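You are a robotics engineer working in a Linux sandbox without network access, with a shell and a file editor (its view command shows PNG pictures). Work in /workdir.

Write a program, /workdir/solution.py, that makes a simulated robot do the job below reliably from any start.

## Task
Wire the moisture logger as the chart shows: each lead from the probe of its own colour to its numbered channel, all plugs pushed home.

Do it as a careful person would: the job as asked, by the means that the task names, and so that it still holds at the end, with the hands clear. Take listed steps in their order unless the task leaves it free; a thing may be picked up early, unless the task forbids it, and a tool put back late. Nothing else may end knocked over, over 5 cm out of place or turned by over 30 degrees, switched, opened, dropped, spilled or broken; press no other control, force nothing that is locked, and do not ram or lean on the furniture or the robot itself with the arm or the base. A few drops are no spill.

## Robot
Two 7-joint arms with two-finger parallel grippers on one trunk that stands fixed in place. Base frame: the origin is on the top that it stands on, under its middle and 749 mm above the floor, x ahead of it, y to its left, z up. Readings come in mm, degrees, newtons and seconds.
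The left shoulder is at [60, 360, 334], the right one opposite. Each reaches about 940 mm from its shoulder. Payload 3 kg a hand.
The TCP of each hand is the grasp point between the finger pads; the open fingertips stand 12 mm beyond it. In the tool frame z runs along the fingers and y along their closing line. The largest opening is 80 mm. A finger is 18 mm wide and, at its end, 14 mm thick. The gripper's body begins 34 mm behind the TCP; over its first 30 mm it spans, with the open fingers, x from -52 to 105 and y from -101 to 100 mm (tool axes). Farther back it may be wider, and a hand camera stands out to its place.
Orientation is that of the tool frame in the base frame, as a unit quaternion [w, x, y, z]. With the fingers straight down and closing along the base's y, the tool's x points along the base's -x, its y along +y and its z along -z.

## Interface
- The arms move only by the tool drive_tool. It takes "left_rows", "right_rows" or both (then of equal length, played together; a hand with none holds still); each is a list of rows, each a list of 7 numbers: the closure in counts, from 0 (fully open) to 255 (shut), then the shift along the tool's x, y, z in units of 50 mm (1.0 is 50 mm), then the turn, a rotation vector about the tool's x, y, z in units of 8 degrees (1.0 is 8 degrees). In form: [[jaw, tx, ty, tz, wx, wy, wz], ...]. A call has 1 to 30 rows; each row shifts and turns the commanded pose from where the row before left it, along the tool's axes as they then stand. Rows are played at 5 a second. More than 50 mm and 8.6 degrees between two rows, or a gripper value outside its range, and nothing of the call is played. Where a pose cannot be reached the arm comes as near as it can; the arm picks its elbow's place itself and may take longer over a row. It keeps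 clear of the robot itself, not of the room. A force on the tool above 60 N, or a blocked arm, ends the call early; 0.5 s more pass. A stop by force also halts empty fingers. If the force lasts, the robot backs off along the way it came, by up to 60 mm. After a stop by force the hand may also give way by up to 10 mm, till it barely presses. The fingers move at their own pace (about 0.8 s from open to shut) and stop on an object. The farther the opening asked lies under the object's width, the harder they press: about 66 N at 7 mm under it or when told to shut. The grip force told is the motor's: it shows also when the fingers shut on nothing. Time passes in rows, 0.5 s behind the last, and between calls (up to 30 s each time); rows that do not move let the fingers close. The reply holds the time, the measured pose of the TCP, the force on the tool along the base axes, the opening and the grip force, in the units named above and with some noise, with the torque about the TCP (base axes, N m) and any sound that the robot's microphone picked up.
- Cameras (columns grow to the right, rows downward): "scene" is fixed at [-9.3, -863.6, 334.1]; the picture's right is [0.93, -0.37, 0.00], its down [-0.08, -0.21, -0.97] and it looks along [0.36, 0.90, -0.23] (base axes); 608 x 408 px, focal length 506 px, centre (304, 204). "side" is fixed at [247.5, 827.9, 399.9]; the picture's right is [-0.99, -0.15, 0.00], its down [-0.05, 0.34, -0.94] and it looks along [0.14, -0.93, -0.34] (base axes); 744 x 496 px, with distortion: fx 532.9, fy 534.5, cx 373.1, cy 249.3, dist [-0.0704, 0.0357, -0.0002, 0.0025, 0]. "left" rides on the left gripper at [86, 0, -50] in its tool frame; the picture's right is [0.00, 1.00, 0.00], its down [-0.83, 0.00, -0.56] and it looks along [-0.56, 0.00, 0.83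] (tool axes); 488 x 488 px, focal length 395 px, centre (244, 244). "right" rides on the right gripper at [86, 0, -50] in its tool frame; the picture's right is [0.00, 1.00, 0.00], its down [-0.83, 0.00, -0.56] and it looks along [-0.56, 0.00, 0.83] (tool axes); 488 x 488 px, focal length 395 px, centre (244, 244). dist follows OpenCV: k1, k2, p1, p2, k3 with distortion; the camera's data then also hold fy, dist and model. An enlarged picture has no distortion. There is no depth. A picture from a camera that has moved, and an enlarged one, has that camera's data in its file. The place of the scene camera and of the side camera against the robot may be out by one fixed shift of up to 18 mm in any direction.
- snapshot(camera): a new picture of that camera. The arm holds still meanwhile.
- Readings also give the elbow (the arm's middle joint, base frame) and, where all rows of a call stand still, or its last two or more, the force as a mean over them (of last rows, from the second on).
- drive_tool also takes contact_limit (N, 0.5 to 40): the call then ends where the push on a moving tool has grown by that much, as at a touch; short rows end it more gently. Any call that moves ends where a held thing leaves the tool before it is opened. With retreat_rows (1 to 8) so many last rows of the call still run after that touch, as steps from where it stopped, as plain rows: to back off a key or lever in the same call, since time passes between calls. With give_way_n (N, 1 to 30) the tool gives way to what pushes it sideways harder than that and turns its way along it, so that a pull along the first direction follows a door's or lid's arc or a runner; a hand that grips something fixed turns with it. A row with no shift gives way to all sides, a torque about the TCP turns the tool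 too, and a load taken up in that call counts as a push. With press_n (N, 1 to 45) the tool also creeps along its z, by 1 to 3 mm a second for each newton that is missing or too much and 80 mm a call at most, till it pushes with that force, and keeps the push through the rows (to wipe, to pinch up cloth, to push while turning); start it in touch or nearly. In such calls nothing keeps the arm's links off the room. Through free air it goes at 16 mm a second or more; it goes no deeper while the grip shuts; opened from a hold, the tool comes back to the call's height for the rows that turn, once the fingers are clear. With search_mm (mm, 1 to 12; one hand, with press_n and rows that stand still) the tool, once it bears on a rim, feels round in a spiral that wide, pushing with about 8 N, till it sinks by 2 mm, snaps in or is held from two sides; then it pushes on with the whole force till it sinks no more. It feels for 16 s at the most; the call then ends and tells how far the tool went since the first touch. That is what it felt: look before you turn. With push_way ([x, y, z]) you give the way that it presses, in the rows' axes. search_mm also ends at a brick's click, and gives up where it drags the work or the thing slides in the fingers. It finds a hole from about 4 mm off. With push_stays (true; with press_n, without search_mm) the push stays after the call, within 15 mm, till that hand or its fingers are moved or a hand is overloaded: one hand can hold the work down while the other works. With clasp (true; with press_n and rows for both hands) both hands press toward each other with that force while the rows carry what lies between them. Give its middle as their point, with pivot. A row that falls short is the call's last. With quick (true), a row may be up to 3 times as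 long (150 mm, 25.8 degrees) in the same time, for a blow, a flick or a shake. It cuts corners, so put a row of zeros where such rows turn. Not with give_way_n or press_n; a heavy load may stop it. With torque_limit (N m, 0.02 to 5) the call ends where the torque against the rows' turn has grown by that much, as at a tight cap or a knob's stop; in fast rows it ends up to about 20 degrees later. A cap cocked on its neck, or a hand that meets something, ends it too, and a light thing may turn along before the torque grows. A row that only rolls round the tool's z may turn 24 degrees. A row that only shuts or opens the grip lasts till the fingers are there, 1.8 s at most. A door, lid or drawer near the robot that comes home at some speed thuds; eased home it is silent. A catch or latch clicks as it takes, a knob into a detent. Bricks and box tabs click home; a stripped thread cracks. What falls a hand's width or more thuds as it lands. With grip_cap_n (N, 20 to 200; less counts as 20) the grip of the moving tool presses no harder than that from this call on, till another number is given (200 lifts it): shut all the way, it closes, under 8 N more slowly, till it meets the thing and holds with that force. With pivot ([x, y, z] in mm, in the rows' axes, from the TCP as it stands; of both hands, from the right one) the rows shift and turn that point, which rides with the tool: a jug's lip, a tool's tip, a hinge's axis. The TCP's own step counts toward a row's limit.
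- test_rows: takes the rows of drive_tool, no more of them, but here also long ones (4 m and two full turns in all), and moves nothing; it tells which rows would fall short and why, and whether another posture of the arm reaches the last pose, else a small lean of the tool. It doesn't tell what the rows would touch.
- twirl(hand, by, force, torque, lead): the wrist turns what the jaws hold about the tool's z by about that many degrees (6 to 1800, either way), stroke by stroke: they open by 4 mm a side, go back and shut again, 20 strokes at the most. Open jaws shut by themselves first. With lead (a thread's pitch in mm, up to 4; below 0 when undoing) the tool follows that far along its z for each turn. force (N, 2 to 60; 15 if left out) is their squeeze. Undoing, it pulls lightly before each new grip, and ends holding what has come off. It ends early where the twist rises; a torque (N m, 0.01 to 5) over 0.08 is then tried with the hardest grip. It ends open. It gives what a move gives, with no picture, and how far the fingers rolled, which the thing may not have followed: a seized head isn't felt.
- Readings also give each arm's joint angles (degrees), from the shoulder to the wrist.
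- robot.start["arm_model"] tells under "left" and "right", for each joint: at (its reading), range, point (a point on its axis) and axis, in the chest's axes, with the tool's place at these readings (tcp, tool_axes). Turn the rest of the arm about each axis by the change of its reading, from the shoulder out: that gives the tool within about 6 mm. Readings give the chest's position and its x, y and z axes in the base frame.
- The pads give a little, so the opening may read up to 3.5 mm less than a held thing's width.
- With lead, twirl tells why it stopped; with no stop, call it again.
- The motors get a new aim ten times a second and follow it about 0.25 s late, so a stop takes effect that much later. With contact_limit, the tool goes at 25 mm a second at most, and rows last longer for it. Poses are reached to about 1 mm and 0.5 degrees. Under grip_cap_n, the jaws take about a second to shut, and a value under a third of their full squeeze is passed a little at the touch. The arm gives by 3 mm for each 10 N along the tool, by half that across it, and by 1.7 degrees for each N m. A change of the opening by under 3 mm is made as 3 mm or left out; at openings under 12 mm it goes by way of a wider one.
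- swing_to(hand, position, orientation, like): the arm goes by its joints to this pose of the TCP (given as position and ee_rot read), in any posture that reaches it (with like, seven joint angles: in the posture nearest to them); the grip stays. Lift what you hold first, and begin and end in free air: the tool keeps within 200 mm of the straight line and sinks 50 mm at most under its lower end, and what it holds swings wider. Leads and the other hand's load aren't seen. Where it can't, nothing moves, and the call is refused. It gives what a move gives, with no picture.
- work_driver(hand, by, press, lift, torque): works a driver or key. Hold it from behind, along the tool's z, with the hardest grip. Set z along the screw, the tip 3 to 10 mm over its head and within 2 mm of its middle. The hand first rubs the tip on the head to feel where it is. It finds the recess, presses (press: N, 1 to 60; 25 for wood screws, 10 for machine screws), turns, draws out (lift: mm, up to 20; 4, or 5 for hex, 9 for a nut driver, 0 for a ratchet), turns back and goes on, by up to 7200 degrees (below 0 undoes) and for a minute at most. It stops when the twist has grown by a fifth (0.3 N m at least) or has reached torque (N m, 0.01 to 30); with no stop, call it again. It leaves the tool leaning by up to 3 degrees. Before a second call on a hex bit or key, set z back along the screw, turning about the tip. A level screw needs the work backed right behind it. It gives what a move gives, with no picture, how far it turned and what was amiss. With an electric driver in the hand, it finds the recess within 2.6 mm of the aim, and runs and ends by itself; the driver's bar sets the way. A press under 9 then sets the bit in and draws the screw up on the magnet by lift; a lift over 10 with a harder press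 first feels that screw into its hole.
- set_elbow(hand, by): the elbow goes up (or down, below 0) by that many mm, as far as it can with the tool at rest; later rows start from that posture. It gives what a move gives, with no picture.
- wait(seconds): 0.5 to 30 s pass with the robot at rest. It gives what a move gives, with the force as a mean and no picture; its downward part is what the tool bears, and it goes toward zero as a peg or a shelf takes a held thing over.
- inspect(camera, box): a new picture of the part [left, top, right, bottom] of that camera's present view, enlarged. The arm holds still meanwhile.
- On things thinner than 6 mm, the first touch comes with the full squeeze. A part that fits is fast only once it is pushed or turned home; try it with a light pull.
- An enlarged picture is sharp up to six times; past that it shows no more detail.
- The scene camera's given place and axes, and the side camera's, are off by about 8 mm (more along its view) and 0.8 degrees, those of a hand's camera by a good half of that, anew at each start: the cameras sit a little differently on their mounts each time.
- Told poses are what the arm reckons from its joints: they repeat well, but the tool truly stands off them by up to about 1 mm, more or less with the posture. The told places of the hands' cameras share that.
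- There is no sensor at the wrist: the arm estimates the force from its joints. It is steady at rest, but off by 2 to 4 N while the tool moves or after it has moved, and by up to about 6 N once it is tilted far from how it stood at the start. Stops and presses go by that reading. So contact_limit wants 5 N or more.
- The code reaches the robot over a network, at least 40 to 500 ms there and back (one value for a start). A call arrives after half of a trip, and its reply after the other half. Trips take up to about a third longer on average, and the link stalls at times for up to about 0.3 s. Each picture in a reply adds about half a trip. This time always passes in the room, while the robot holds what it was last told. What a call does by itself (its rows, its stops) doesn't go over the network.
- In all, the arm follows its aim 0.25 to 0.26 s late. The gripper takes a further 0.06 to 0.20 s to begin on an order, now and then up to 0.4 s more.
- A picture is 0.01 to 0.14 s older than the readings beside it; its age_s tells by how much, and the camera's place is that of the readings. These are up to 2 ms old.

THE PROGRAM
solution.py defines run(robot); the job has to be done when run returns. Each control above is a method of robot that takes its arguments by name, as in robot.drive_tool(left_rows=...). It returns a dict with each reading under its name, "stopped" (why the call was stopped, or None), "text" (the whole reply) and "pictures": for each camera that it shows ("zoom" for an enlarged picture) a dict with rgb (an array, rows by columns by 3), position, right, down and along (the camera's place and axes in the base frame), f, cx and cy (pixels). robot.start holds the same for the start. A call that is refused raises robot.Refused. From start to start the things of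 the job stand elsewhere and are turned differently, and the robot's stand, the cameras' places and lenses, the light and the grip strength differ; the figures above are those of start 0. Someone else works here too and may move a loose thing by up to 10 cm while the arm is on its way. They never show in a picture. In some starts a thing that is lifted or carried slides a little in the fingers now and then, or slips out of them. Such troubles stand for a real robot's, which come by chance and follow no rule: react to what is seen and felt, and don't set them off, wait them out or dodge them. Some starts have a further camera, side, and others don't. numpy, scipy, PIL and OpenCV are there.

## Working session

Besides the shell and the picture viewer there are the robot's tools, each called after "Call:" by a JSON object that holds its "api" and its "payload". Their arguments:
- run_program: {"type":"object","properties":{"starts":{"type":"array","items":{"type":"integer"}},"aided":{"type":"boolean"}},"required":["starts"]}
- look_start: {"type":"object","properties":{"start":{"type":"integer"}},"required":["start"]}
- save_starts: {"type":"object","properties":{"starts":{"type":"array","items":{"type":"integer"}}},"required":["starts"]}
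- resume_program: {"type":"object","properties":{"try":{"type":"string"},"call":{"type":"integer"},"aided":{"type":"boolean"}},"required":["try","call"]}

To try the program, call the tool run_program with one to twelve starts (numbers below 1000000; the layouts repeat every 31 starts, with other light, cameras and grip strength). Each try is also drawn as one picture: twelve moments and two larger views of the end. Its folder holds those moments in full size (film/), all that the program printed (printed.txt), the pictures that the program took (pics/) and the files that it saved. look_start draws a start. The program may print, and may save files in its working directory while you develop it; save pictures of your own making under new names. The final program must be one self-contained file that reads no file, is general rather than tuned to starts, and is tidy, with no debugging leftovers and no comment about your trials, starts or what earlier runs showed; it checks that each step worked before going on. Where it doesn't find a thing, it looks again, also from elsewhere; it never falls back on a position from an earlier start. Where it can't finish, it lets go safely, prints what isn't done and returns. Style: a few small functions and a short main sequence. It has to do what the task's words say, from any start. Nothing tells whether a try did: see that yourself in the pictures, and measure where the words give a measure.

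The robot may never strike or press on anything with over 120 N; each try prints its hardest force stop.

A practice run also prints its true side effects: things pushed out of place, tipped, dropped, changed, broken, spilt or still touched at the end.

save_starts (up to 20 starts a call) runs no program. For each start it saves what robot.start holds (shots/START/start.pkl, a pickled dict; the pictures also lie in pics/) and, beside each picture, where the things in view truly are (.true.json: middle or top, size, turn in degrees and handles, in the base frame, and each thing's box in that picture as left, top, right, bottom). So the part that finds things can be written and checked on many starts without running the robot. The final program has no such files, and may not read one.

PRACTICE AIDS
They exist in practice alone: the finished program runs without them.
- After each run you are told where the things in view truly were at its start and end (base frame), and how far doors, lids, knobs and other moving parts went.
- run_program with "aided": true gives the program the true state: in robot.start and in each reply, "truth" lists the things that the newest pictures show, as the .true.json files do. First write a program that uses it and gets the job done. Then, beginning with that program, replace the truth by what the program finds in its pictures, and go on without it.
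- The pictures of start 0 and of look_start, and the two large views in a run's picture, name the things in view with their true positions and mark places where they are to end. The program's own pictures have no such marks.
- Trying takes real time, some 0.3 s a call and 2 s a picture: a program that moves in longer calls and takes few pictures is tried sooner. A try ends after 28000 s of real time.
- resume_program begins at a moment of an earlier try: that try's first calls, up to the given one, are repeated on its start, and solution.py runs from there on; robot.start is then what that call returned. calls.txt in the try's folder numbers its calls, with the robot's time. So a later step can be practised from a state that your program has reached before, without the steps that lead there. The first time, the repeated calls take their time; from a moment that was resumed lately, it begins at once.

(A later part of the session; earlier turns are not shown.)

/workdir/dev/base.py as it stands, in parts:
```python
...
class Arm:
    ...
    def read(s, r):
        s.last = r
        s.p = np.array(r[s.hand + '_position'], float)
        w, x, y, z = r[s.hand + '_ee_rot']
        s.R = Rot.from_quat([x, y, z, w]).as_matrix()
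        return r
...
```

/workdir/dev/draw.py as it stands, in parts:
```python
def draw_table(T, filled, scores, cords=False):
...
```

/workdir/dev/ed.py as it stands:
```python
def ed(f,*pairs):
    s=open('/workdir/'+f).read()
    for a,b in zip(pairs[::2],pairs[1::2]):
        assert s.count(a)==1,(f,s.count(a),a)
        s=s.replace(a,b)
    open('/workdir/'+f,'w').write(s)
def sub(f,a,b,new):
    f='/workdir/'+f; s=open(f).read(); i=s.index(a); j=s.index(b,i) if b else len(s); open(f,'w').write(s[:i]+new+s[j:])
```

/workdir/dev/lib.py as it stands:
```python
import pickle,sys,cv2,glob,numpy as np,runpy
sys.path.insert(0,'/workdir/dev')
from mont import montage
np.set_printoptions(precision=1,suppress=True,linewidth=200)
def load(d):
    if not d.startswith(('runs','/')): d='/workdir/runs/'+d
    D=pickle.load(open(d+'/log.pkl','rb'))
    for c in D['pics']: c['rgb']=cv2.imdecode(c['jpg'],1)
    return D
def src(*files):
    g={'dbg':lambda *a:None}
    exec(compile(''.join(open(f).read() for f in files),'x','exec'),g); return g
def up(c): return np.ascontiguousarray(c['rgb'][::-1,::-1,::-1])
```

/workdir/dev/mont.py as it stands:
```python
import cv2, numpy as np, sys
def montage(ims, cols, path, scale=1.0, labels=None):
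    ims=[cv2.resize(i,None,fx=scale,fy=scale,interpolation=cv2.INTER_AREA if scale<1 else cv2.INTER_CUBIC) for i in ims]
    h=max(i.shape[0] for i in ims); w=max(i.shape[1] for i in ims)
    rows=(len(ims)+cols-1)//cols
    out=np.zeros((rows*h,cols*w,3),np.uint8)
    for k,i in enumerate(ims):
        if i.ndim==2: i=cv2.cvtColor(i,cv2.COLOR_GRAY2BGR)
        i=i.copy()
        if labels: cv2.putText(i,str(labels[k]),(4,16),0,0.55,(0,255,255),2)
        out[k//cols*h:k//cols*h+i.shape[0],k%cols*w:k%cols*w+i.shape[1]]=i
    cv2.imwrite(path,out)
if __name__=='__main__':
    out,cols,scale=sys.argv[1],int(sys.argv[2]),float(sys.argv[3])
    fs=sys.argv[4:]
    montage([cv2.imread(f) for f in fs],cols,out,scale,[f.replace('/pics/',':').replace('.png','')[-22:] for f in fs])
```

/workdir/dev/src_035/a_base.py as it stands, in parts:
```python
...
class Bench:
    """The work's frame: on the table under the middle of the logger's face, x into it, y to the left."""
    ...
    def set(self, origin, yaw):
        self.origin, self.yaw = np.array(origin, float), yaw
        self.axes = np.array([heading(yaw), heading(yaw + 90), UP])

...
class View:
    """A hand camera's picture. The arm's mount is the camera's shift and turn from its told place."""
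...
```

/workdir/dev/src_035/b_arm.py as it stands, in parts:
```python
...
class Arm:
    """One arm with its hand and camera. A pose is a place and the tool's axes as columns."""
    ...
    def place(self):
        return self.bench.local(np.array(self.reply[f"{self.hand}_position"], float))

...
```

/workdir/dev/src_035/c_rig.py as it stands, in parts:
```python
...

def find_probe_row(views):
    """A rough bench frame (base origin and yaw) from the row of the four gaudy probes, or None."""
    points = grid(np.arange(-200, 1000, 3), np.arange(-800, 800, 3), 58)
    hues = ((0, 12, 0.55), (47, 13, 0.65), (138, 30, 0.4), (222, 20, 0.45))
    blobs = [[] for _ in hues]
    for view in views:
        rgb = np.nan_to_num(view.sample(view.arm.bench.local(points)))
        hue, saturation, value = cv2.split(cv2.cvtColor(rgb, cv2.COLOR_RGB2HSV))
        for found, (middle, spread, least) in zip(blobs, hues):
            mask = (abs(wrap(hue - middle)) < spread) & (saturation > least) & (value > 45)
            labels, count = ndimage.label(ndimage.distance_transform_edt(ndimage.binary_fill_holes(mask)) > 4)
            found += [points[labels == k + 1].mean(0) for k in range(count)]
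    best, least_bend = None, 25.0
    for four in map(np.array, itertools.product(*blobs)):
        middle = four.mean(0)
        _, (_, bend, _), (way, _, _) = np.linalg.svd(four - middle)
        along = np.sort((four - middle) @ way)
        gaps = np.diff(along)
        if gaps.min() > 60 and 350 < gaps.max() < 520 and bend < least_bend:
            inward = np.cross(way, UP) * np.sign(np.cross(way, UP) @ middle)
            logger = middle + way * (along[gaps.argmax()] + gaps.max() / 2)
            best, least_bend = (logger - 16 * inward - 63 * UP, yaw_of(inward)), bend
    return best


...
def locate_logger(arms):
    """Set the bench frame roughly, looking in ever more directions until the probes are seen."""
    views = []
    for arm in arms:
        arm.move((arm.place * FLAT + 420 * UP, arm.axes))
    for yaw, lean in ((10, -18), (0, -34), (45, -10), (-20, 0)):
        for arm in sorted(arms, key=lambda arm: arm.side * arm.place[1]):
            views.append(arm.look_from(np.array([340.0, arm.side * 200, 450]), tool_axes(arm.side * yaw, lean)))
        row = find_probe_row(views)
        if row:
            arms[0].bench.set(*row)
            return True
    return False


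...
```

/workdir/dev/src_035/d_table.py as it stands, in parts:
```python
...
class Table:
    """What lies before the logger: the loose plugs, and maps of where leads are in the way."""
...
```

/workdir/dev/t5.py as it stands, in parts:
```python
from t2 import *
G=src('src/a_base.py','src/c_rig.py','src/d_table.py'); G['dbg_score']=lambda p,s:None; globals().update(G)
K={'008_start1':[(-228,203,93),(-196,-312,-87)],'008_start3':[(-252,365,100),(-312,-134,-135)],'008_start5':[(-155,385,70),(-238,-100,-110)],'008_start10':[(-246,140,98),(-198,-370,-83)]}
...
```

```bash
cd /workdir; python3 - <<'E'
import sys; sys.path.insert(0,'/workdir/dev')
from lib import *
D=load('035_start165')
im=up(D['pics'][6])[...,::-1].astype(np.float32)
for n,(x,y) in dict(green=(770,455),yellow=(803,466),red=(830,479),table=(700,340),white=(792,418),board=(810,500),board2=(785,492)).items():
    px=im[int((y-293)/.6)-2:int((y-293)/.6)+3,int((x-586)/.6)-2:int((x-586)/.6)+3].mean((0,1)); print(n,px,cv2.cvtColor(px[None,None],cv2.COLOR_RGB2HSV)[0,0]*[1,100,1])
im=D['pics'][6]['rgb'].astype(np.float32)
for n,(x,y) in dict(green=(770,455),yellow=(803,466),red=(830,479),table=(700,340),white=(792,418),board=(810,500),board2=(785,492)).items():
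    px=im[int((y-293)/.6)-2:int((y-293)/.6)+3,int((x-586)/.6)-2:int((x-586)/.6)+3].mean((0,1)); print(n,px,cv2.cvtColor(px[None,None],cv2.COLOR_RGB2HSV)[0,0]*[1,100,1])
R=[]
for f in glob.glob('shots/*/start.pkl'):
    S=pickle.load(open(f,'rb'))
    for h in ('left','right'):
        R.append((np.median(S['pictures'][h]['rgb'][:200],(0,1)),f.split('/')[1],h))
R.sort(key=lambda r:r[0].mean()); print(len(R)); print(*R[:6],sep='\n'); print(*R[-10:],sep='\n'); print(np.percentile([r[0].mean() for r in R],[5,25,50,75,95]))
E
```

```text
green [251.  251.1 250.8] [ 86.7   0.1 251.1]
yellow [254.4 254.5 254.6] [204.    0.1 254.6]
red [253.8 253.7 250.7] [ 57.7   1.2 253.8]
table [152.2 171.1 196. ] [214.1  22.4 196. ]
white [57.8 54.  49.6] [31.8 14.1 57.8]
board [206.3 206.  188.2] [ 59.1   8.8 206.3]
board2 [196.4 196.1 191.5] [ 56.6   2.5 196.4]
green [ 87.1 194.4 108.8] [132.2  55.2 194.4]
yellow [249.6 240.  100.5] [ 56.1  59.7 249.6]
red [194.6  64.3  74.4] [355.4  66.9 194.6]
table [186.2 127.3 120. ] [  6.6  35.5 186.2]
white [207.  206.4 201.2] [ 54.2   2.8 207. ]
board [239.1 202.6 160. ] [ 32.3  33.1 239.1]
board2 [224.3 221.8 191.7] [ 55.3  14.6 224.3]
196
(array([69., 60., 42.]), '29', 'left')
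(array([68., 54., 49.]), '2055', 'left')
(array([65., 66., 56.]), '16', 'right')
(array([73., 70., 48.]), '0', 'left')
(array([70., 69., 54.]), '2018', 'right')
(array([72., 66., 56.]), '2043', 'left')
(array([143., 141., 126.]), '10', 'left')
(array([139., 142., 129.]), '32', 'left')
(array([169., 144., 107.]), '21', 'left')
(array([164., 143., 131.]), '3', 'right')
(array([166., 158., 154.]), '2009', 'right')
(array([159., 167., 152.]), '13', 'right')
(array([162., 174., 147.]), '2059', 'right')
(array([218., 157., 122.]), '5', 'left')
(array([189., 178., 155.]), '14', 'right')
(array([234., 232., 214.]), '165', 'left')
[ 69.6  83.2  93.3 106.  132.7]
```

```bash
cd /workdir; python3 - <<'E'
import sys; sys.path.insert(0,'dev')
from ed import *
ed('src/c_rig.py','def find_probe_row(views):','def find_probe_row(views, pallor):','(saturation > least)','(saturation > least - pallor)','row = find_probe_row(views)','row = find_probe_row(views, 0.0) or find_probe_row(views, 0.15)','(47, 13, 0.65)','(49, 15, 0.65)')
E
cat dev/why.py | head -24; cat dev/draw.py | head -20
cat > /tmp/t.py <<'E'
import sys; sys.path.insert(0,'/workdir/dev')
from plan1 import *
exec(open('/workdir/dev/draw.py').read())
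D=load('035_start165'); S=pickle.load(open('shots/165/start.pkl','rb'))
class Rb: start=S
b=Bench(); A={h:Arm(Rb,h,b) for h in ('left','right')}
V=[View(c,A[c['cam']]) for c in D['pics']]
for n in (2,4,6,8): print(n,find_probe_row(V[:n],0),find_probe_row(V[:n],.15))
D2=pickle.load(open('runs/031_start134/log.pkl','rb')); print(D2['bench']); b.set(*D2['bench'])
ims=[]
for k in (1,2,5,6):
    print(np.percentile(V[k].rgb.mean(-1),[25,50,75]))
    T=Table([V[k]],[]); print([('rygbwk'[p.colour],p.place[:2].round().tolist()) for p in T.plugs]); ims.append(np.hstack([draw_table(T,[],[]),cv2.cvtColor((T.layers[4][::-1,::-1]*255).astype(np.uint8),cv2.COLOR_GRAY2BGR)]))
cv2.imwrite('v/a.png',cv2.resize(np.vstack(ims),None,fx=.5,fy=.5,interpolation=cv2.INTER_AREA))
E
python3 /tmp/t.py
```

```text
# why.py RUN:call:colour  -> why no plan
from t6 import *
from collections import Counter
NAMES={id(globals()[k]):k for k in('FIRM','BY_SIDES','BY_ENDS','BY_CORD')}
def get(a):
    d,c=a.split(':')[:2]; D,arms,V=setup(d); k=min(D['tables'],key=lambda k:abs(k-int(c))); t=D['tables'][k]
    filled={Socket(s[0],min((x.y for x in SOCKETS),key=lambda y:abs(y-s[1]))):0 for s in t['filled']}
    return Table([V[i] for i in t['views']],filled),arms,filled
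def parts(arm,*poses):
    places, axes = map(np.array, zip(*poses)); stretch, roll = arm.posture(places, axes)
    to_arm = length((places - 120 * axes[..., 2] - arm.other.shoulder) * FLAT); to_trunk = length(arm.bench.base(places - 60 * axes[..., 2]) * FLAT)
    P=dict(near=(360-stretch)/165,far=(stretch-620)/85,arm=(280-to_arm)/85,trunk=(200-to_trunk)/55,roll=(abs(roll+45)-115)/44,wrap=2.*np.r_[0,abs(np.diff(roll))>180])
    k=max(P,key=lambda k:P[k].max()); return '%s@%d'%(k,P[k].argmax()),P[k].max()
if __name__=='__main__':
  for a in sys.argv[1:]:
    T,arms,filled=get(a); print(a,[x.shoulder[:2].round() for x in arms])
    for p in T.plugs:
        if 'rygbwk'[p.colour]!=a.split(':')[2]: continue
        p=with_socket(p,T.plugs,SOCKETS,filled); C=Counter(); spots=T.free_spots(p)
        print(' plug',p.place.round(),round(p.yaw),p.socket,'turn',round(turn_home(p)),'handy spots',sum(is_handy(p._replace(place=s),arms,filled) for s in spots))
        for h in holds(T,p,arms,filled):
            if h.grip is FIRM:
                r=route_to_socket(h); w,v=parts(h.arm,*r,shifted(r[-1],x=RUN_UP)); why='%s'%w if v>=1 else 'ok' if is_workable(h,r,filled) else 'unclear'
            else: why='ok' if route_to_rest(h,spots[::6],filled) else 'no'
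def draw_table(T, filled, scores, cords=False):
    im = np.ascontiguousarray(np.clip(tint_map(T.views, filled) * 130 + 128, 0, 255).astype(np.uint8)[::-1, ::-1, ::-1])
    for p, s in scores:
        if s > 0.5:
            cv2.line(im, _px(p.place), _px(p.place + 47 * heading(p.yaw)), (255, 0, 255), 1); cv2.circle(im, _px(p.place), 2, (255, 0, 255), -1)
            cv2.putText(im, '%s%.2f' % ('rygbwk'[p.colour], s), _px(p.place + [-22, 15, 0]), 0, 0.4, (255, 255, 0), 1)
    for p in T.plugs if cords else []:
        for _, q, _ in T.trace_cord(p): cv2.circle(im, _px(q), 1, (255, 255, 0) if p.yaw > 0 else (255, 0, 255), -1)
    return im
def _px(p): return int(round(FIELD[-1, -1, 1] - p[1])), int(round(FIELD[-1, -1, 0] - p[0]))
2 None (array([460.6,  49.3,  -5. ]), np.float64(-43.88944777935869))
4 None (array([460.6,  49.3,  -5. ]), np.float64(-43.88944777935869))
6 None (array([461.9,  48. ,  -5. ]), np.float64(-43.56799305895519))
8 None (array([459.3,  49.2,  -5. ]), np.float64(-44.20740688145826))
(array([452.8,  51.2,  -4.6]), np.float64(-43.98108564055081))
[145.  185.7 207.7]
[('r', [-151.0, -155.0]), ('y', [-251.0, -119.0]), ('y', [-300.0, 364.0]), ('g', [-10.0, 127.0]), ('b', [-195.0, 238.0]), ('w', [-65.0, 246.0]), ('w', [-122.0, -251.0]), ('k', [-242.0, 150.0]), ('k', [-449.0, 48.0])]
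[134.7 166.  185.7]
[('r', [-149.0, -156.0]), ('y', [-249.0, -120.0]), ('g', [-9.0, 126.0]), ('b', [-149.0, -272.0]), ('w', [-65.0, 243.0]), ('w', [-120.0, -251.0]), ('k', [-172.0, -366.0]), ('k', [-240.0, 148.0])]
[149.7 188.  209.7]
[('r', [-163.0, 353.0]), ('y', [-306.0, 366.0]), ('g', [-16.0, 128.0]), ('b', [-201.0, 239.0]), ('w', [-72.0, 247.0]), ('k', [-248.0, 151.0])]
[151.  192.3 224.7]
[('r', [-146.0, -159.0]), ('r', [-152.0, 349.0]), ('g', [-5.0, 122.0]), ('b', [-190.0, 236.0]), ('w', [-60.0, 243.0]), ('k', [-238.0, 149.0])]
```

View /workdir/v/a.png

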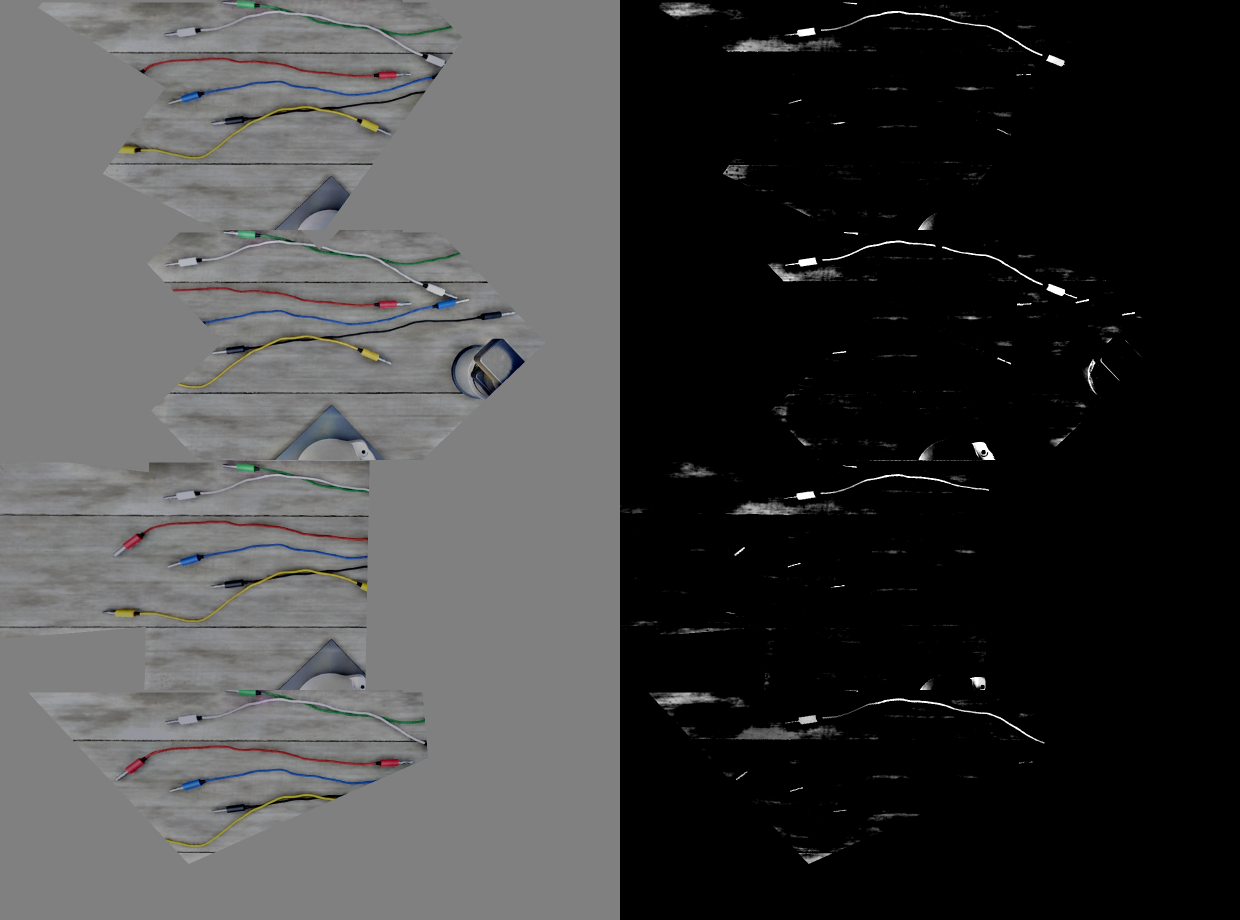

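```bash
cd /workdir && ls && wc -l src/*.py && cat dev/build.sh && cat dev/check.py | head -80
```

```text
dev
pics
runs
shots
solution.py
src
start0
v
  120 src/a_base.py
  181 src/b_arm.py
  145 src/c_rig.py
  142 src/d_table.py
  260 src/e_plan.py
  271 src/f_act.py
 1119 total
#!/bin/sh
# build.sh [seed]: dev build; with a seed also a dry run on a fake robot
cd /workdir
cat src/*.py dev/harness.py dev/draw.py dev/hooks.py > solution.py
python3 dev/check.py $1
"""undefined globals + dry run of solution.py on a fake kinematic robot with random outcomes"""
from lib import *
import dis,builtins,types,os,random,time
from scipy.spatial.transform import Rotation as R
G=runpy.run_path('/workdir/solution.py'); G=G['wire'].__globals__
used=set()
def walk(c):
    for i in dis.get_instructions(c):
        if i.opname in('LOAD_GLOBAL','LOAD_NAME','LOAD_ATTR'): used.add(i.argval)
        if i.opname=='LOAD_GLOBAL' and i.argval not in G and not hasattr(builtins,i.argval) and i.argval!='SPY': print('UNDEFINED',i.argval,c.co_name)
    for k in c.co_consts:
        if isinstance(k,types.CodeType): walk(k)
walk(compile(open('/workdir/solution.py').read(),'s','exec'))
print('unused',[k for k in G if k not in used and not k.startswith('__') and k!='run'])
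D=load('013_start2')
class Fake:
    class Refused(Exception): pass
    def __init__(s): s.start=pickle.load(open('/workdir/shots/2/start.pkl','rb')); s.r={k:v for k,v in s.start.items() if k!='pictures'}; s.k=0; s.t0=time.time()
    def rep(s,**k): return dict(dict(s.r,stopped=None,text='',pictures={}),**k)
    def drive_tool(s,**k):
        h='left' if 'left_rows' in k else 'right'; p=np.array(s.r[h+'_position'],float); q=R.from_quat(np.roll(s.r[h+'_ee_rot'],-1)); assert 0<len(k[h+'_rows'])<=30
        import json; json.dumps(k)
        for row in k[h+'_rows']:
            assert np.linalg.norm(row[1:4])<=1 and np.linalg.norm(row[4:])<=1.07 and 0<=row[0]<=255
            p=p+q.apply(np.array(row[1:4])*50); q=q*R.from_rotvec(np.array(row[4:])*8,degrees=True)
        was=s.r[h+'_grip_width']; w=80*(1-row[0]/255)
        if w==0: w=was if s.shut else random.choice([0]+9*[33 if was>40 else 12.5 if was>18 else 3])
        s.shut=row[0]==255
        s.r.update({h+'_position':p.tolist(),h+'_ee_rot':np.roll(q.as_quat(),1).tolist(),h+'_grip_width':w})
        return s.rep(text='snap'*(random.random()<.7),stopped='x' if 'contact_limit' in k and random.random()<.1 else None)
    def swing_to(s,hand,position,orientation,like):
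        if random.random()<.05: raise s.Refused('no')
        s.r.update({hand+'_position':position,hand+'_ee_rot':orientation}); return s.rep()
    def test_rows(s,**k): assert len(list(k.values())[0])<=30; return s.rep(text='every row is in reach'*(random.random()<.9))
    def snapshot(s,camera):
        if s.k<16: c=D['pics'][s.k]
        else: c=min(D['pics'][16:22],key=lambda c:np.linalg.norm(np.array(c['position'])-s.r[camera+'_position'])+1e3*(c['cam']!=camera))
        s.k+=1; return s.rep(pictures={camera:dict(c)})
if len(sys.argv)>1:
    os.makedirs('/tmp/fake',exist_ok=True); os.chdir('/tmp/fake'); random.seed(int(sys.argv[1])); G['run'](Fake()); print('dry run ok')
```

```bash
cd /workdir && cat src/a_base.py src/b_arm.py
```

```text
"""Wire the moisture logger: every lead from the probe of its colour to the channel on the chart.

Lengths are in mm and angles in degrees. Places are in the bench frame unless they are called base.
"""
import itertools
from collections import namedtuple

import cv2
import numpy as np
from scipy import ndimage
from scipy.optimize import least_squares, linear_sum_assignment
from scipy.spatial.transform import Rotation

COLOURS = ("red", "yellow", "green", "blue", "white", "black")
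WHITE, BLACK = 4, 5
# The log of each colour's red, green and blue against the table's.
TINTS = np.array([[0.3, -0.55, -0.5], [0.35, 0.25, -0.7], [-0.65, 0.2, -0.25],
                  [-0.7, -0.2, 0.4], [0.45, 0.55, 0.6], [-0.8, -0.7, -0.6]])
UP = np.array([0.0, 0.0, 1.0])
FLAT = np.array([1.0, 1.0, 0.0])

SOCKET_HEIGHT = 48.0
CHANNEL_PLACES = 120.0 - 48.0 * np.arange(6)
BARREL_HALF = 17.0
PIN_LENGTH = 30.0
SLEEVE_PLACE = -44.5
RUN_UP = 39.0
CORD_LENGTH = 460.0

CAMERA_PLACE = np.array([86.4, 0.0, -50.5])
CAMERA_WAY = np.array([-0.5625, 0.0, 0.8268])
LOOK_DOWN = -34.0
CARRY_HEIGHT = 92.0
TRAVEL_HEIGHT = 340.0
DANGLING_HEIGHT = 560.0


# ---------------------------------------------------------------- geometry

def heading(yaw):
    yaw = np.radians(yaw)
    return np.stack([np.cos(yaw), np.sin(yaw), 0 * yaw], -1)


def yaw_of(way):
    return np.degrees(np.arctan2(way[..., 1], way[..., 0]))


def wrap(angle, low=-180.0):
    return (angle - low) % 360.0 + low


def length(way):
    return np.linalg.norm(way, axis=-1)


def cost_of(option):
    return option[0]


def grid(*ranges):
    return np.stack(np.meshgrid(*ranges, indexing="ij"), -1).squeeze().astype(float)


def disc(radius):
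    steps = np.arange(-int(radius), int(radius) + 1)
    return (length(grid(steps, steps)) <= radius).astype(np.uint8)


def tool_axes(yaw, lean=0.0, flip=0.0):
    """Fingers down, leaning to point toward yaw. The camera is behind them, or ahead with a flip of 180."""
    return Rotation.from_euler("ZYZ", [yaw, 180.0 - lean, flip], degrees=True).as_matrix()


class Bench:
    """The work's frame: on the table under the middle of the logger's face, x into it, y to the left."""

    def __init__(self, origin=(0, 0, 0), yaw=0.0):
        self.set(origin, yaw)

    def set(self, origin, yaw):
        self.origin, self.yaw = np.array(origin, float), yaw
        self.axes = np.array([heading(yaw), heading(yaw + 90), UP])

    def base(self, points):
        return self.origin + points @ self.axes

    def local(self, points):
        return (points - self.origin) @ self.axes.T

    def on_robot(self, points, margin=0.0):
        """Whether points are over or behind the feet of the robot's arms or of its trunk."""
        x, y, _ = self.base(points).T
        return ((x < 162 + margin) & (abs(y) > 262 - margin)) | ((x < 85) & (abs(y) < 60 + np.maximum(-x, 0)))


class View:
    """A hand camera's picture. The arm's mount is the camera's shift and turn from its told place."""

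    def __init__(self, picture, arm):
        self.picture, self.arm, self.rgb = picture, arm, picture["rgb"]

    def camera(self):
        axes = np.array([self.picture[way] for way in ("right", "down", "along")]).T
        turn = Rotation.from_rotvec(self.arm.mount[3:], degrees=True).as_matrix()
        place = self.picture["position"] + axes @ self.arm.mount[:3]
        return self.arm.bench.local(place), self.arm.bench.axes @ axes @ turn

    def project(self, points):
        place, axes = self.camera()
        seen = (points - place) @ axes
        centre = np.array([self.picture["cx"], self.picture["cy"]]) - 0.5
        return seen[..., :2] / np.maximum(seen[..., 2:], 1.0) * self.picture["f"] + centre

    def sample(self, points):
        """The colours at a grid of points; NaN outside the picture and behind the open fingers."""
        image = self.rgb.astype(np.float32)
        image[-160:, :145] = image[-160:, -145:] = np.nan
        pixels = np.clip(self.project(points), -9, 9999).astype(np.float32)
        return cv2.remap(image, pixels, None, cv2.INTER_LINEAR, borderValue=(np.nan,) * 3)


# ---------------------------------------------------------------- arms

class Arm:
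    """One arm with its hand and camera. A pose is a place and the tool's axes as columns."""

    def __init__(self, robot, hand, bench):
        self.robot, self.hand, self.bench = robot, hand, bench
        self.side = 1 if hand == "left" else -1
        self.reply = robot.start
        self.mount = np.zeros(6)
        self.opening = 80.0
        self.parked = self.snapped = False
        self.other = None

    @property
    def shoulder(self):
        start = self.robot.start
        return self.bench.local(np.add(start["arm_model"][self.hand]["point"][0], start["chest position"]))

    @property
    def place(self):
        return self.bench.local(np.array(self.reply[f"{self.hand}_position"], float))

    @property
    def axes(self):
        return self.bench.axes @ Rotation.from_quat(np.roll(self.reply[f"{self.hand}_ee_rot"], -1)).as_matrix()

    @property
    def force(self):
        return self.bench.axes @ self.reply[f"{self.hand}_ft_force"]

    @property
    def touched(self):
        return self.reply["stopped"] and "force on the tool" in self.reply["text"]

    def holds(self, grip):
        return grip.widths[0] < self.reply[f"{self.hand}_grip_width"] < grip.widths[1]

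    def posture(self, places, axes):
        """About how far the wrist is from the shoulder at poses, and how the last joint stands."""
        x, y, z = np.einsum("...i,...ij->j...", places - 207 * axes[..., 2] - self.shoulder, axes)
        return np.hypot(np.hypot(x, y) - 88, z), wrap(-self.side * np.degrees(np.arctan2(y, -x)), -225)

    def strain(self, *poses):
        """0 where the arm goes through these poses with ease, over 1 where it can't."""
        places, axes = map(np.array, zip(*poses))
        stretch, roll = self.posture(places, axes)
        to_arm = length((places - 120 * axes[..., 2] - self.other.shoulder) * FLAT).min()
        to_trunk = length(self.bench.base(places - 60 * axes[..., 2]) * FLAT).min()
        return max(0, (360 - stretch.min()) / 165, (stretch.max() - 620) / 85, (280 - to_arm) / 85,
                   (200 - to_trunk) / 55, (abs(roll + 45).max() - 115) / 44, 2 * (abs(np.diff(roll)) > 180).any())

    def rows(self, poses, step, turn_step=8.0):
        rows, place, axes = [], self.place, self.axes
        for goal, goal_axes in poses:
            turn = Rotation.from_matrix(axes.T @ goal_axes).as_rotvec(degrees=True)
            count = int(max(length(goal - place) / step, length(turn) / turn_step)) + 1
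            for k in range(count):
                now = axes @ Rotation.from_rotvec(turn * k / count, degrees=True).as_matrix()
                rows.append([*((goal - place) @ now / count / 50), *(turn / count / 8)])
            place, axes = goal, goal_axes
        return rows

    def command(self, rows):
        return {f"{self.hand}_rows": [[255 * (1 - self.opening / 80), *map(float, row)] for row in rows]}

    def drive(self, rows, **options):
        self.reply = self.robot.drive_tool(**self.command(rows), **options)
        self.snapped |= "snap" in self.reply["text"]
        return not self.reply["stopped"] and "out of reach" not in self.reply["text"]

    def move(self, *poses, step=45.0, **options):
        """Go through the poses in straight lines; tell whether the hand got to the last."""
        rows = self.rows(poses, step)
        return all(self.drive(rows[first:first + 30], **options) for first in range(0, len(rows), 30))

    def can_move(self, *poses):
        return "every row is in reach" in self.robot.test_rows(**self.command(self.rows(poses, 400, 90)))["text"]

    def set_fingers(self, opening, **options):
        self.opening = opening
        self.drive([np.zeros(6)], **options)

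    def rise(self, **options):
        """Go up to the height from which swings clear the work; if need be slowly, or off to one side."""
        outward = heading(yaw_of(self.place - self.shoulder))
        for step, shift in ((45, 0), (15, 0), (15, 60), (15, -60)):
            if self.place[2] < TRAVEL_HEIGHT - 30 and not self.touched:
                above = self.place + max(0, 130 - self.place[2]) * UP
                high = self.overhead(above + shift * outward)
                self.move((above + shift * outward / 2, self.axes), (high, self.axes), step=step, **options)
        return self.place[2] > 200

    def overhead(self, place):
        """The nearest place at the travel height that is within easy reach and clear of the other arm."""
        for arm, least, most in ((self.other, 320, np.inf), (self, 310, 640)):
            way = (place - arm.shoulder) * FLAT
            place = place - way + way * np.clip(length(way), least, most) / length(way)
        return place + max(0, TRAVEL_HEIGHT - place[2]) * UP

    def swing_once(self, place, axes):
        bearing = wrap(yaw_of(place - self.shoulder) + self.bench.yaw)
        like = np.array([-self.side * bearing, 0, 0, 130, 0, 60, self.posture(place, axes)[1]])
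        turn = np.roll(Rotation.from_matrix(self.bench.axes.T @ axes).as_quat(), 1)
        try:
            self.reply = self.robot.swing_to(hand=self.hand, position=self.bench.base(place).tolist(),
                                             orientation=turn.tolist(), like=like.tolist())
        except self.robot.Refused:
            return False
        return length(self.place - place) < 10

    def swing(self, place, axes):
        """Go by the joints, elbow up, to a pose high over the place; in two steps where one won't do."""
        self.parked = False
        if not self.rise():
            return False
        place = self.overhead(place)
        if self.swing_once(place, axes):
            return True
        halfway = self.overhead((self.place + place + self.shoulder) / 3 + 40 * UP)
        return self.swing_once(halfway, tool_axes(yaw_of(halfway - self.shoulder))) and self.swing_once(place, axes)

    def park(self):
        """Hold the hand up high, over the other arm's way and well off the wall behind the logger."""
        if not self.parked:
            yaw = -self.side * np.degrees(np.arccos(np.clip((-60 - self.shoulder[0]) / 330, -1, 1)))
            self.swing(self.shoulder + 330 * heading(yaw) + 390 * UP, tool_axes(yaw))
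            self.parked = True

    def approach(self, place, axes):
        self.other.park()
        return self.swing(place, axes)

    def viewpoint(self, target, distance, yaw, lean):
        """A pose within easy reach at which the camera has the target in the middle of its picture."""
        axes = tool_axes(yaw, lean)
        sight = axes @ (CAMERA_PLACE + distance * CAMERA_WAY)
        place = self.overhead(target - sight) * FLAT + (target - sight) * UP
        return place, Rotation.align_vectors([target - place], [sight])[0].as_matrix() @ axes

    def picture(self, opening=80.0):
        self.set_fingers(opening)
        return View(self.robot.snapshot(camera=self.hand)["pictures"][self.hand], self)

    def is_draped(self):
        """Whether anything in the picture moves along with the fingers as they open."""
        before, after = (np.log(cv2.blur(self.picture(opening).rgb[:-170], (5, 5)) + 10.0) for opening in (55, 80))
        change = abs(after - before - np.median(after - before, (0, 1))).max(-1)
        dbg('  drape', *['%.4f' % (change > t).mean() for t in (0.2, 0.3, 0.45)])
        return (change > 0.3).mean() > 0.008

    def look_from(self, place, axes):
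        """A picture from this pose, or from as near to it as the arm gets."""
        if self.swing(place, axes) and length(place - self.place) > 30:
            self.move((place, axes))
        return self.picture()

    def look(self, *aim):
        self.other.park()
        return self.look_from(*self.viewpoint(*aim))


def look_down(arm, target):
    """A close picture from straight over the target, by this arm if it gets there with ease."""
    options = []
    for looker, yaw in itertools.product((arm, arm.other), range(0, 360, 20)):
        axes = tool_axes(yaw, LOOK_DOWN)
        pose = target - axes @ (CAMERA_PLACE + 240 * CAMERA_WAY), axes
        if (pose[0] - 207 * axes[:, 2])[0] < 0:
            strain = looker.strain(pose, (looker.overhead(pose[0]), axes))
            options.append((strain + 0.6 * (looker is not arm) + abs(looker.posture(*pose)[1] + 45) / 900, looker, pose))
    _, looker, pose = min(options, key=cost_of)
    looker.other.park()
    return looker.look_from(*pose)


def look_with_either(arm, *aim):
    """A picture by this arm, unless only the other one gets to the viewpoint."""
    return min(arm, arm.other, key=lambda arm: max(0.9, arm.strain(arm.viewpoint(*aim)))).look(*aim)
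```

```bash
cd /workdir && cat src/c_rig.py src/d_table.py
```

```text
# ---------------------------------------------------------------- logger, probes and chart

Socket = namedtuple("Socket", "colour y")


def find_probe_row(views, pallor):
    """A rough bench frame (base origin and yaw) from the row of the four gaudy probes, or None."""
    points = grid(np.arange(-200, 1000, 3), np.arange(-800, 800, 3), 58)
    hues = ((0, 12, 0.55), (49, 15, 0.65), (138, 30, 0.4), (222, 20, 0.45))
    blobs = [[] for _ in hues]
    for view in views:
        rgb = np.nan_to_num(view.sample(view.arm.bench.local(points)))
        hue, saturation, value = cv2.split(cv2.cvtColor(rgb, cv2.COLOR_RGB2HSV))
        for found, (middle, spread, least) in zip(blobs, hues):
            mask = (abs(wrap(hue - middle)) < spread) & (saturation > least - pallor) & (value > 45)
            labels, count = ndimage.label(ndimage.distance_transform_edt(ndimage.binary_fill_holes(mask)) > 4)
            found += [points[labels == k + 1].mean(0) for k in range(count)]
    best, least_bend = None, 25.0
    for four in map(np.array, itertools.product(*blobs)):
        middle = four.mean(0)
        _, (_, bend, _), (way, _, _) = np.linalg.svd(four - middle)
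        along = np.sort((four - middle) @ way)
        gaps = np.diff(along)
        if gaps.min() > 60 and 350 < gaps.max() < 520 and bend < least_bend:
            inward = np.cross(way, UP) * np.sign(np.cross(way, UP) @ middle)
            logger = middle + way * (along[gaps.argmax()] + gaps.max() / 2)
            best, least_bend = (logger - 16 * inward - 63 * UP, yaw_of(inward)), bend
    return best


def find_holes(view, left, right, leeway, count):
    """The clearest holes in a stretch of the sockets' plane, from left to right, or None."""
    points = grid(0, np.arange(right, left, 0.5), SOCKET_HEIGHT + np.arange(-leeway - 7, leeway + 7, 0.5))
    shade = np.log(np.nan_to_num(view.sample(points)).sum(-1) + 20)
    ring = disc(10) - np.pad(disc(8), 2)
    contrast = cv2.erode(cv2.dilate(shade, disc(2)), ring, borderValue=0) - cv2.dilate(shade, disc(3))
    labels, found = ndimage.label(contrast > 0.25)
    blobs = [np.where(labels == k + 1, contrast - 0.25, 0) for k in range(found)]
    holes = [np.tensordot(blob, points, 2) / blob.sum() for blob in sorted(blobs, key=np.sum)[-count:]]
    return np.array(sorted(holes, key=lambda hole: -hole[1])) if found >= count else None


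def sight_channels(view):
    """Where the logger's six sockets are in the picture, or None."""
    holes = find_holes(view, 165, -165, 30, 6)
    if holes is None or abs(np.diff(holes, 2, axis=0)).max() > 3:
        return None
    return view.project(holes)


def adjust(arms, sightings):
    """Fit the bench frame and both cameras' mounts to all sightings of the logger's sockets."""
    bench = arms[0].bench

    def misfit(guess):
        bench.set(guess[:3], guess[3])
        arms[0].mount, arms[1].mount = guess[4:].reshape(2, 6)
        errors = [view.project(grid(0, CHANNEL_PLACES, SOCKET_HEIGHT)) - seen for view, seen in sightings]
        return np.append(errors, [arm.mount / [8, 8, 10, 1, 1, 1] for arm in arms])

    misfit(least_squares(misfit, np.r_[bench.origin, bench.yaw, arms[0].mount, arms[1].mount]).x)


def name_colours(samples):
    """Which colour each of six samples is, given that every colour occurs once."""
    tints = np.log(np.array(samples) + 8.0)
    return linear_sum_assignment(length((tints - tints.mean(0))[:, None] - (TINTS - TINTS.mean(0))) ** 2)[1]


def glyphs(shade):
    """The box and the size-free shape of every printed character in a grey picture."""
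    ink = 1 - shade / cv2.morphologyEx(shade + 1, cv2.MORPH_CLOSE, disc(12))
    boxes = ndimage.find_objects(ndimage.label(ink > 0.35)[0])
    return [(box, cv2.resize(ink[box] / ink[box].max(), (12, 20), interpolation=cv2.INTER_AREA).ravel())
            for box in boxes if ink[box].shape[0] > 16 and 5 < ink[box].shape[1] < ink[box].shape[0]]


def read_chart(chart, logger):
    """For each colour the logger's socket that bears the number printed in that colour's row, or None."""
    numbers = []
    for place in CHANNEL_PLACES:
        label = logger.sample(grid(0, place - np.arange(-14, 14, 0.6), SOCKET_HEIGHT + np.arange(37, 8, -0.6)))
        numbers += [shape for _, shape in glyphs(np.nan_to_num(label).mean(-1).T)]
    rgb = chart.rgb[::-1, ::-1].astype(np.float32)
    shade = rgb.mean(-1)
    labels, _ = ndimage.label(shade > 0.8 * np.median(shade[180:330, 150:340]))
    sheet = ndimage.binary_fill_holes(labels == np.bincount(labels[180:330, 150:340].ravel()).argmax())
    rows = []
    for (down, across), shape in glyphs(shade):
        row = (down.start + down.stop) // 2
        if sheet[down, across].all():
            left, right = np.flatnonzero(sheet[row])[[0, -1]]
            swatch = int(left + 0.085 * (right - left))
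            if across.start > left + 0.8 * (right - left):
                rows.append((rgb[row - 4:row + 5, swatch - 4:swatch + 5].mean((0, 1)), shape))
    if len(rows) < 6 or len(numbers) != 6:
        return None
    swatches, shapes = map(np.array, zip(*rows[-6:]))
    unlikeness = 1 - np.corrcoef(shapes, numbers)[:6, 6:]
    chosen = linear_sum_assignment(unlikeness)
    dbg('chart', unlikeness[chosen].max(), np.sort(unlikeness.ravel())[6])
    return dict(zip(name_colours(swatches), CHANNEL_PLACES[chosen[1]])) if unlikeness[chosen].max() < 0.35 else None


def locate_logger(arms):
    """Set the bench frame roughly, looking in ever more directions until the probes are seen."""
    views = []
    for arm in arms:
        arm.move((arm.place * FLAT + 420 * UP, arm.axes))
    for yaw, lean in ((10, -18), (0, -34), (45, -10), (-20, 0)):
        for arm in sorted(arms, key=lambda arm: arm.side * arm.place[1]):
            views.append(arm.look_from(np.array([340.0, arm.side * 200, 450]), tool_axes(arm.side * yaw, lean)))
        row = find_probe_row(views, 0.0) or find_probe_row(views, 0.15)
        if row:
            arms[0].bench.set(*row)
            return True
    return False


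def find_sockets(arms, distance):
    """Calibrate on the logger's sockets, then find the probes and read the chart: all twelve sockets, or None."""
    sightings, charts = [], []
    for arm in arms:
        for nearer, yaw, lean in ((0, 0, 18), (10, -35, 12), (60, 0, 25), (50, 0, -8), (10, 35, 12)):
            view = arm.look(SOCKET_HEIGHT * UP, distance - nearer, arm.side * yaw, lean)
            seen = sight_channels(view)
            if seen is not None:
                sightings.append((view, seen))
                adjust(arms, sightings)
        dbg(arm.hand, len(sightings), arm.mount, arm.bench.origin, round(arm.bench.yaw, 1))
        if sum(view.arm is arm for view, _ in sightings) < 3:
            return None
        charts.append(arm.look([190, 0, 215], distance + 130, 0, 28))
    rows = [look_with_either(arm, [0, arm.side * 310, SOCKET_HEIGHT], distance - 70, 0, 8) for arm in arms[::-1]]
    probes = [find_holes(view, y + 140, y - 140, 4, 3) for view, y in zip(rows, (-310, 310))]
    readings = (read_chart(chart, view) for chart in charts for view, _ in sightings)
    channels = next(filter(None, readings), None)
    if channels is None or any(holes is None for holes in probes):
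        return None
    tops = [np.nanmean(view.sample(hole + grid(np.arange(12, 30), np.arange(-9, 10), 20)), (0, 1))
            / np.median(view.rgb[:150], (0, 1)) * 120 for view, holes in zip(rows, probes) for hole in holes]
    return ([Socket(colour, hole[1]) for colour, hole in zip(name_colours(tops), np.vstack(probes))]
            + [Socket(colour, y) for colour, y in channels.items()])


# ---------------------------------------------------------------- leads on the table

FIELD = grid(np.arange(-460, 0), np.arange(-620, 620), 6)
Plug = namedtuple("Plug", "colour place yaw socket is_left retreat", defaults=(None, None, 0))


def patch(along, across):
    """Points to either side of a line, in its own frame."""
    return grid(np.array(along), np.union1d(across, np.negative(across))).reshape(-1, 2)


def read_map(layer, place, yaw, points):
    """The mean of a map of the field over a patch, for any number of places and yaws."""
    spots = (place[..., None, :] + points[:, :1] * heading(yaw)[..., None, :]
             + points[:, 1:] * heading(yaw + 90)[..., None, :] - FIELD[0, 0])
    return ndimage.map_coordinates(layer, [spots[..., 0], spots[..., 1]], order=1).mean(-1)


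def outline(plugs, rear, front, width):
    """A map of the field with a stripe along each of the plugs."""
    layer = np.zeros(FIELD.shape[:2], np.float32)
    for plug in plugs:
        ends = np.rint(plug.place + np.outer([rear, front], heading(plug.yaw)) - FIELD[0, 0]).astype(int)
        cv2.line(layer, *ends[:, 1::-1].tolist(), 1, width)
    return layer


def tint_map(views, filled):
    """The field from above, each spot from the nearest camera, as tints against the table around it."""
    tints, nearest = np.zeros(FIELD.shape, np.float32), np.full(FIELD.shape[:2], np.inf)
    for view in views:
        rgb, rays = view.sample(FIELD), view.camera()[0] - FIELD
        raised = FIELD + rays * (SOCKET_HEIGHT - 6) / rays[..., 2:]
        rgb[(FIELD[..., 0] > -6) & (abs(FIELD[..., 1]) > 185)] = np.nan
        for socket in filled:
            rgb[(raised[..., 0] > -48) & (abs(raised[..., 1] - socket.y) < 11)] = np.nan
        better = (length(rays) < nearest) & ~np.isnan(rgb[..., 0])
        if better[2::4, 2::4].any():
            coarse = rgb[2::4, 2::4]
            coarse = np.where(np.isnan(coarse), np.nanmedian(coarse, (0, 1)), coarse).astype(np.uint8)
            table = cv2.resize(cv2.medianBlur(coarse, 25), FIELD.shape[1::-1])
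            tints[better] = np.log((rgb[better] + 4) / (table[better] + 4.0))
            nearest[better] = length(rays[better])
    return tints


def ramp(value, zero, one):
    return np.clip((value - zero) / (one - zero), 0, 1)


def colour_layers(tints):
    """For each colour a map, from 0 to 1, of how surely a spot shows it."""
    light = tints.mean(-1)
    hues = TINTS[:4] - TINTS[:4].mean(1, keepdims=True)
    gaudy = np.moveaxis(tints @ (hues.T / length(hues)), -1, 0)
    gaudy = ramp(gaudy / length(hues)[:, None, None], 0.33, 0.55) * (gaudy == gaudy.max(0))
    # Unlike a shadow, a black barrel is bluer than the wood; a black cord is narrow, but wider than a seam.
    barrel = ramp(light, 0, -0.2) * ramp(tints[..., 2] - tints[..., 0], 0.04, 0.12)
    seamless = cv2.morphologyEx(light, cv2.MORPH_CLOSE, disc(1.5))
    cord = ramp(seamless - 1.5 * cv2.morphologyEx(np.minimum(seamless, 0), cv2.MORPH_BLACKHAT, disc(5)), -0.8, -1.2)
    plain = np.array([ramp(light, 0.12, 0.3), np.maximum(barrel, cord)])
    return np.concatenate([gaudy, plain * (1 - gaudy.max(0))], dtype=np.float32)


class Table:
    """What lies before the logger: the loose plugs, and maps of where leads are in the way."""
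    BARREL = patch(range(-15, 16, 3), [0, 3, 6])
    BESIDE = np.vstack([patch(range(-15, 16, 3), [8.5]), patch([-22, -19, 19, 22], [6, 7])])
    PIN = patch(range(19, 45, 2), [0, 1])
    BESIDE_PIN = patch(range(15, 52), range(7, 13))
    AHEAD = patch(range(52, 66, 2), [0, 2])
    SLEEVE = patch(range(-24, -18), [0, 2])
    CORD = patch(range(-40, -28, 2), [0, 1])

    def __init__(self, views, filled):
        self.views = views
        self.layers = colour_layers(tint_map(views, filled))
        self.plugs = [plug for colour in range(6)
                      for plug in self.find_plugs(colour, 2 - sum(socket.colour == colour for socket in filled))]
        self.leads = (self.layers > 0.7).astype(np.float32)
        self.leads[BLACK] *= 1 - outline(self.plugs, -17, 17, 28) + outline(self.plugs, -9, 9, 10)

    def obstacles(self, colour):
        """Maps of the plugs of other colours, of the leads of other colours, and of all leads."""
        plugs = [plug for plug in self.plugs if plug.colour != colour]
        return (np.maximum(outline(plugs, -11, 11, 13), outline(plugs, -24, 44, 6)),
                np.delete(self.leads, colour, 0).max(0), self.leads.max(0))

    def likeness(self, colour, place, yaw):
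        parts = ((colour, self.BARREL, 1), (colour, self.BESIDE, -0.7), (colour, self.CORD, 0.2),
                 (colour, self.AHEAD, -0.2), (WHITE, self.PIN, 0.3), (BLACK, self.SLEEVE, 0.3))
        return sum(weight * read_map(self.layers[layer], place, yaw, part) for layer, part, weight in parts)

    def best_fit(self, colour, places, yaws):
        """The likeliest plug at or near these places and yaws, with its score."""
        for steps in np.outer([1.5, 0.6, 0.25, 0], range(-3, 4)):
            scores = self.likeness(colour, places[:, None], yaws[None])
            k, j = np.unravel_index(scores.argmax(), scores.shape)
            plug = Plug(colour, places[k], wrap(yaws[j]))
            places, yaws = plug.place + grid(steps, steps, 0).reshape(-1, 3), plug.yaw + 2.5 * steps
        return scores.max(), plug

    def find_plugs(self, colour, count):
        """Up to so many plugs of a colour; a plug's place is the middle of its barrel, its yaw that of its pin."""
        places = FIELD[::3, ::3][cv2.blur(self.layers[colour], (11, 11))[::3, ::3] > 0.55]
        if colour in (WHITE, BLACK):
            places = places[~self.views[0].arm.bench.on_robot(places, 6)]
        for _ in range(count):
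            if len(places):
                score, plug = self.best_fit(colour, places, np.arange(0, 360, 12))
                reverse = self.best_fit(colour, plug.place[None], np.array([plug.yaw + 180]))
                score, plug = reverse if reverse[0] > score else (score, plug)
                places = places[length(places - plug.place) > 33]
                dbg_score(plug, score)
                if score > (1.05 if colour in (WHITE, BLACK) else 0.8):
                    yield plug

    def trace_cord(self, plug):
        """Clearly seen spots of a plug's cord: how far from the plug, the place and the yaw toward the plug."""
        layer, place, yaw, unseen = self.layers[plug.colour], plug.place - 25 * heading(plug.yaw), plug.yaw, 0
        turns = np.arange(-40, 41, 4)
        for behind in range(30, 400, 5):
            scores = read_map(layer, place, yaw + turns, patch(range(-16, -3, 2), [0, 1, 2]))
            yaw = yaw + turns[np.argmax(scores - (turns / 60) ** 2)]
            place = place - 5 * heading(yaw)
            unseen = 0 if read_map(layer, place, yaw, patch([-5, 0, 5], [0, 1])) > 0.7 else unseen + 5
            if unseen > 80:
                return
            if not unseen and behind >= 45 and behind % 15 == 0:
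                yield behind, place, wrap(yaw)

    def is_pinned(self, plug):
        """Whether another lead crosses the plug's pin."""
        return read_map(self.obstacles(plug.colour)[1], plug.place, plug.yaw, self.BESIDE_PIN) > 0.06

    def tightness(self, colour, places, yaws):
        """How little room the other leads would leave to a plug at these places and yaws."""
        room = ndimage.distance_transform_edt(cv2.blur(self.obstacles(colour)[1], (4, 4)) < 0.6)
        return (read_map(ramp(room, 14, 2), places, yaws, patch(range(-20, 50, 5), range(0, 30, 5)))
                + 2 * read_map(ramp(room, 36, 10), places, yaws, patch([0, -3], [0, 3])) ** 2)
```

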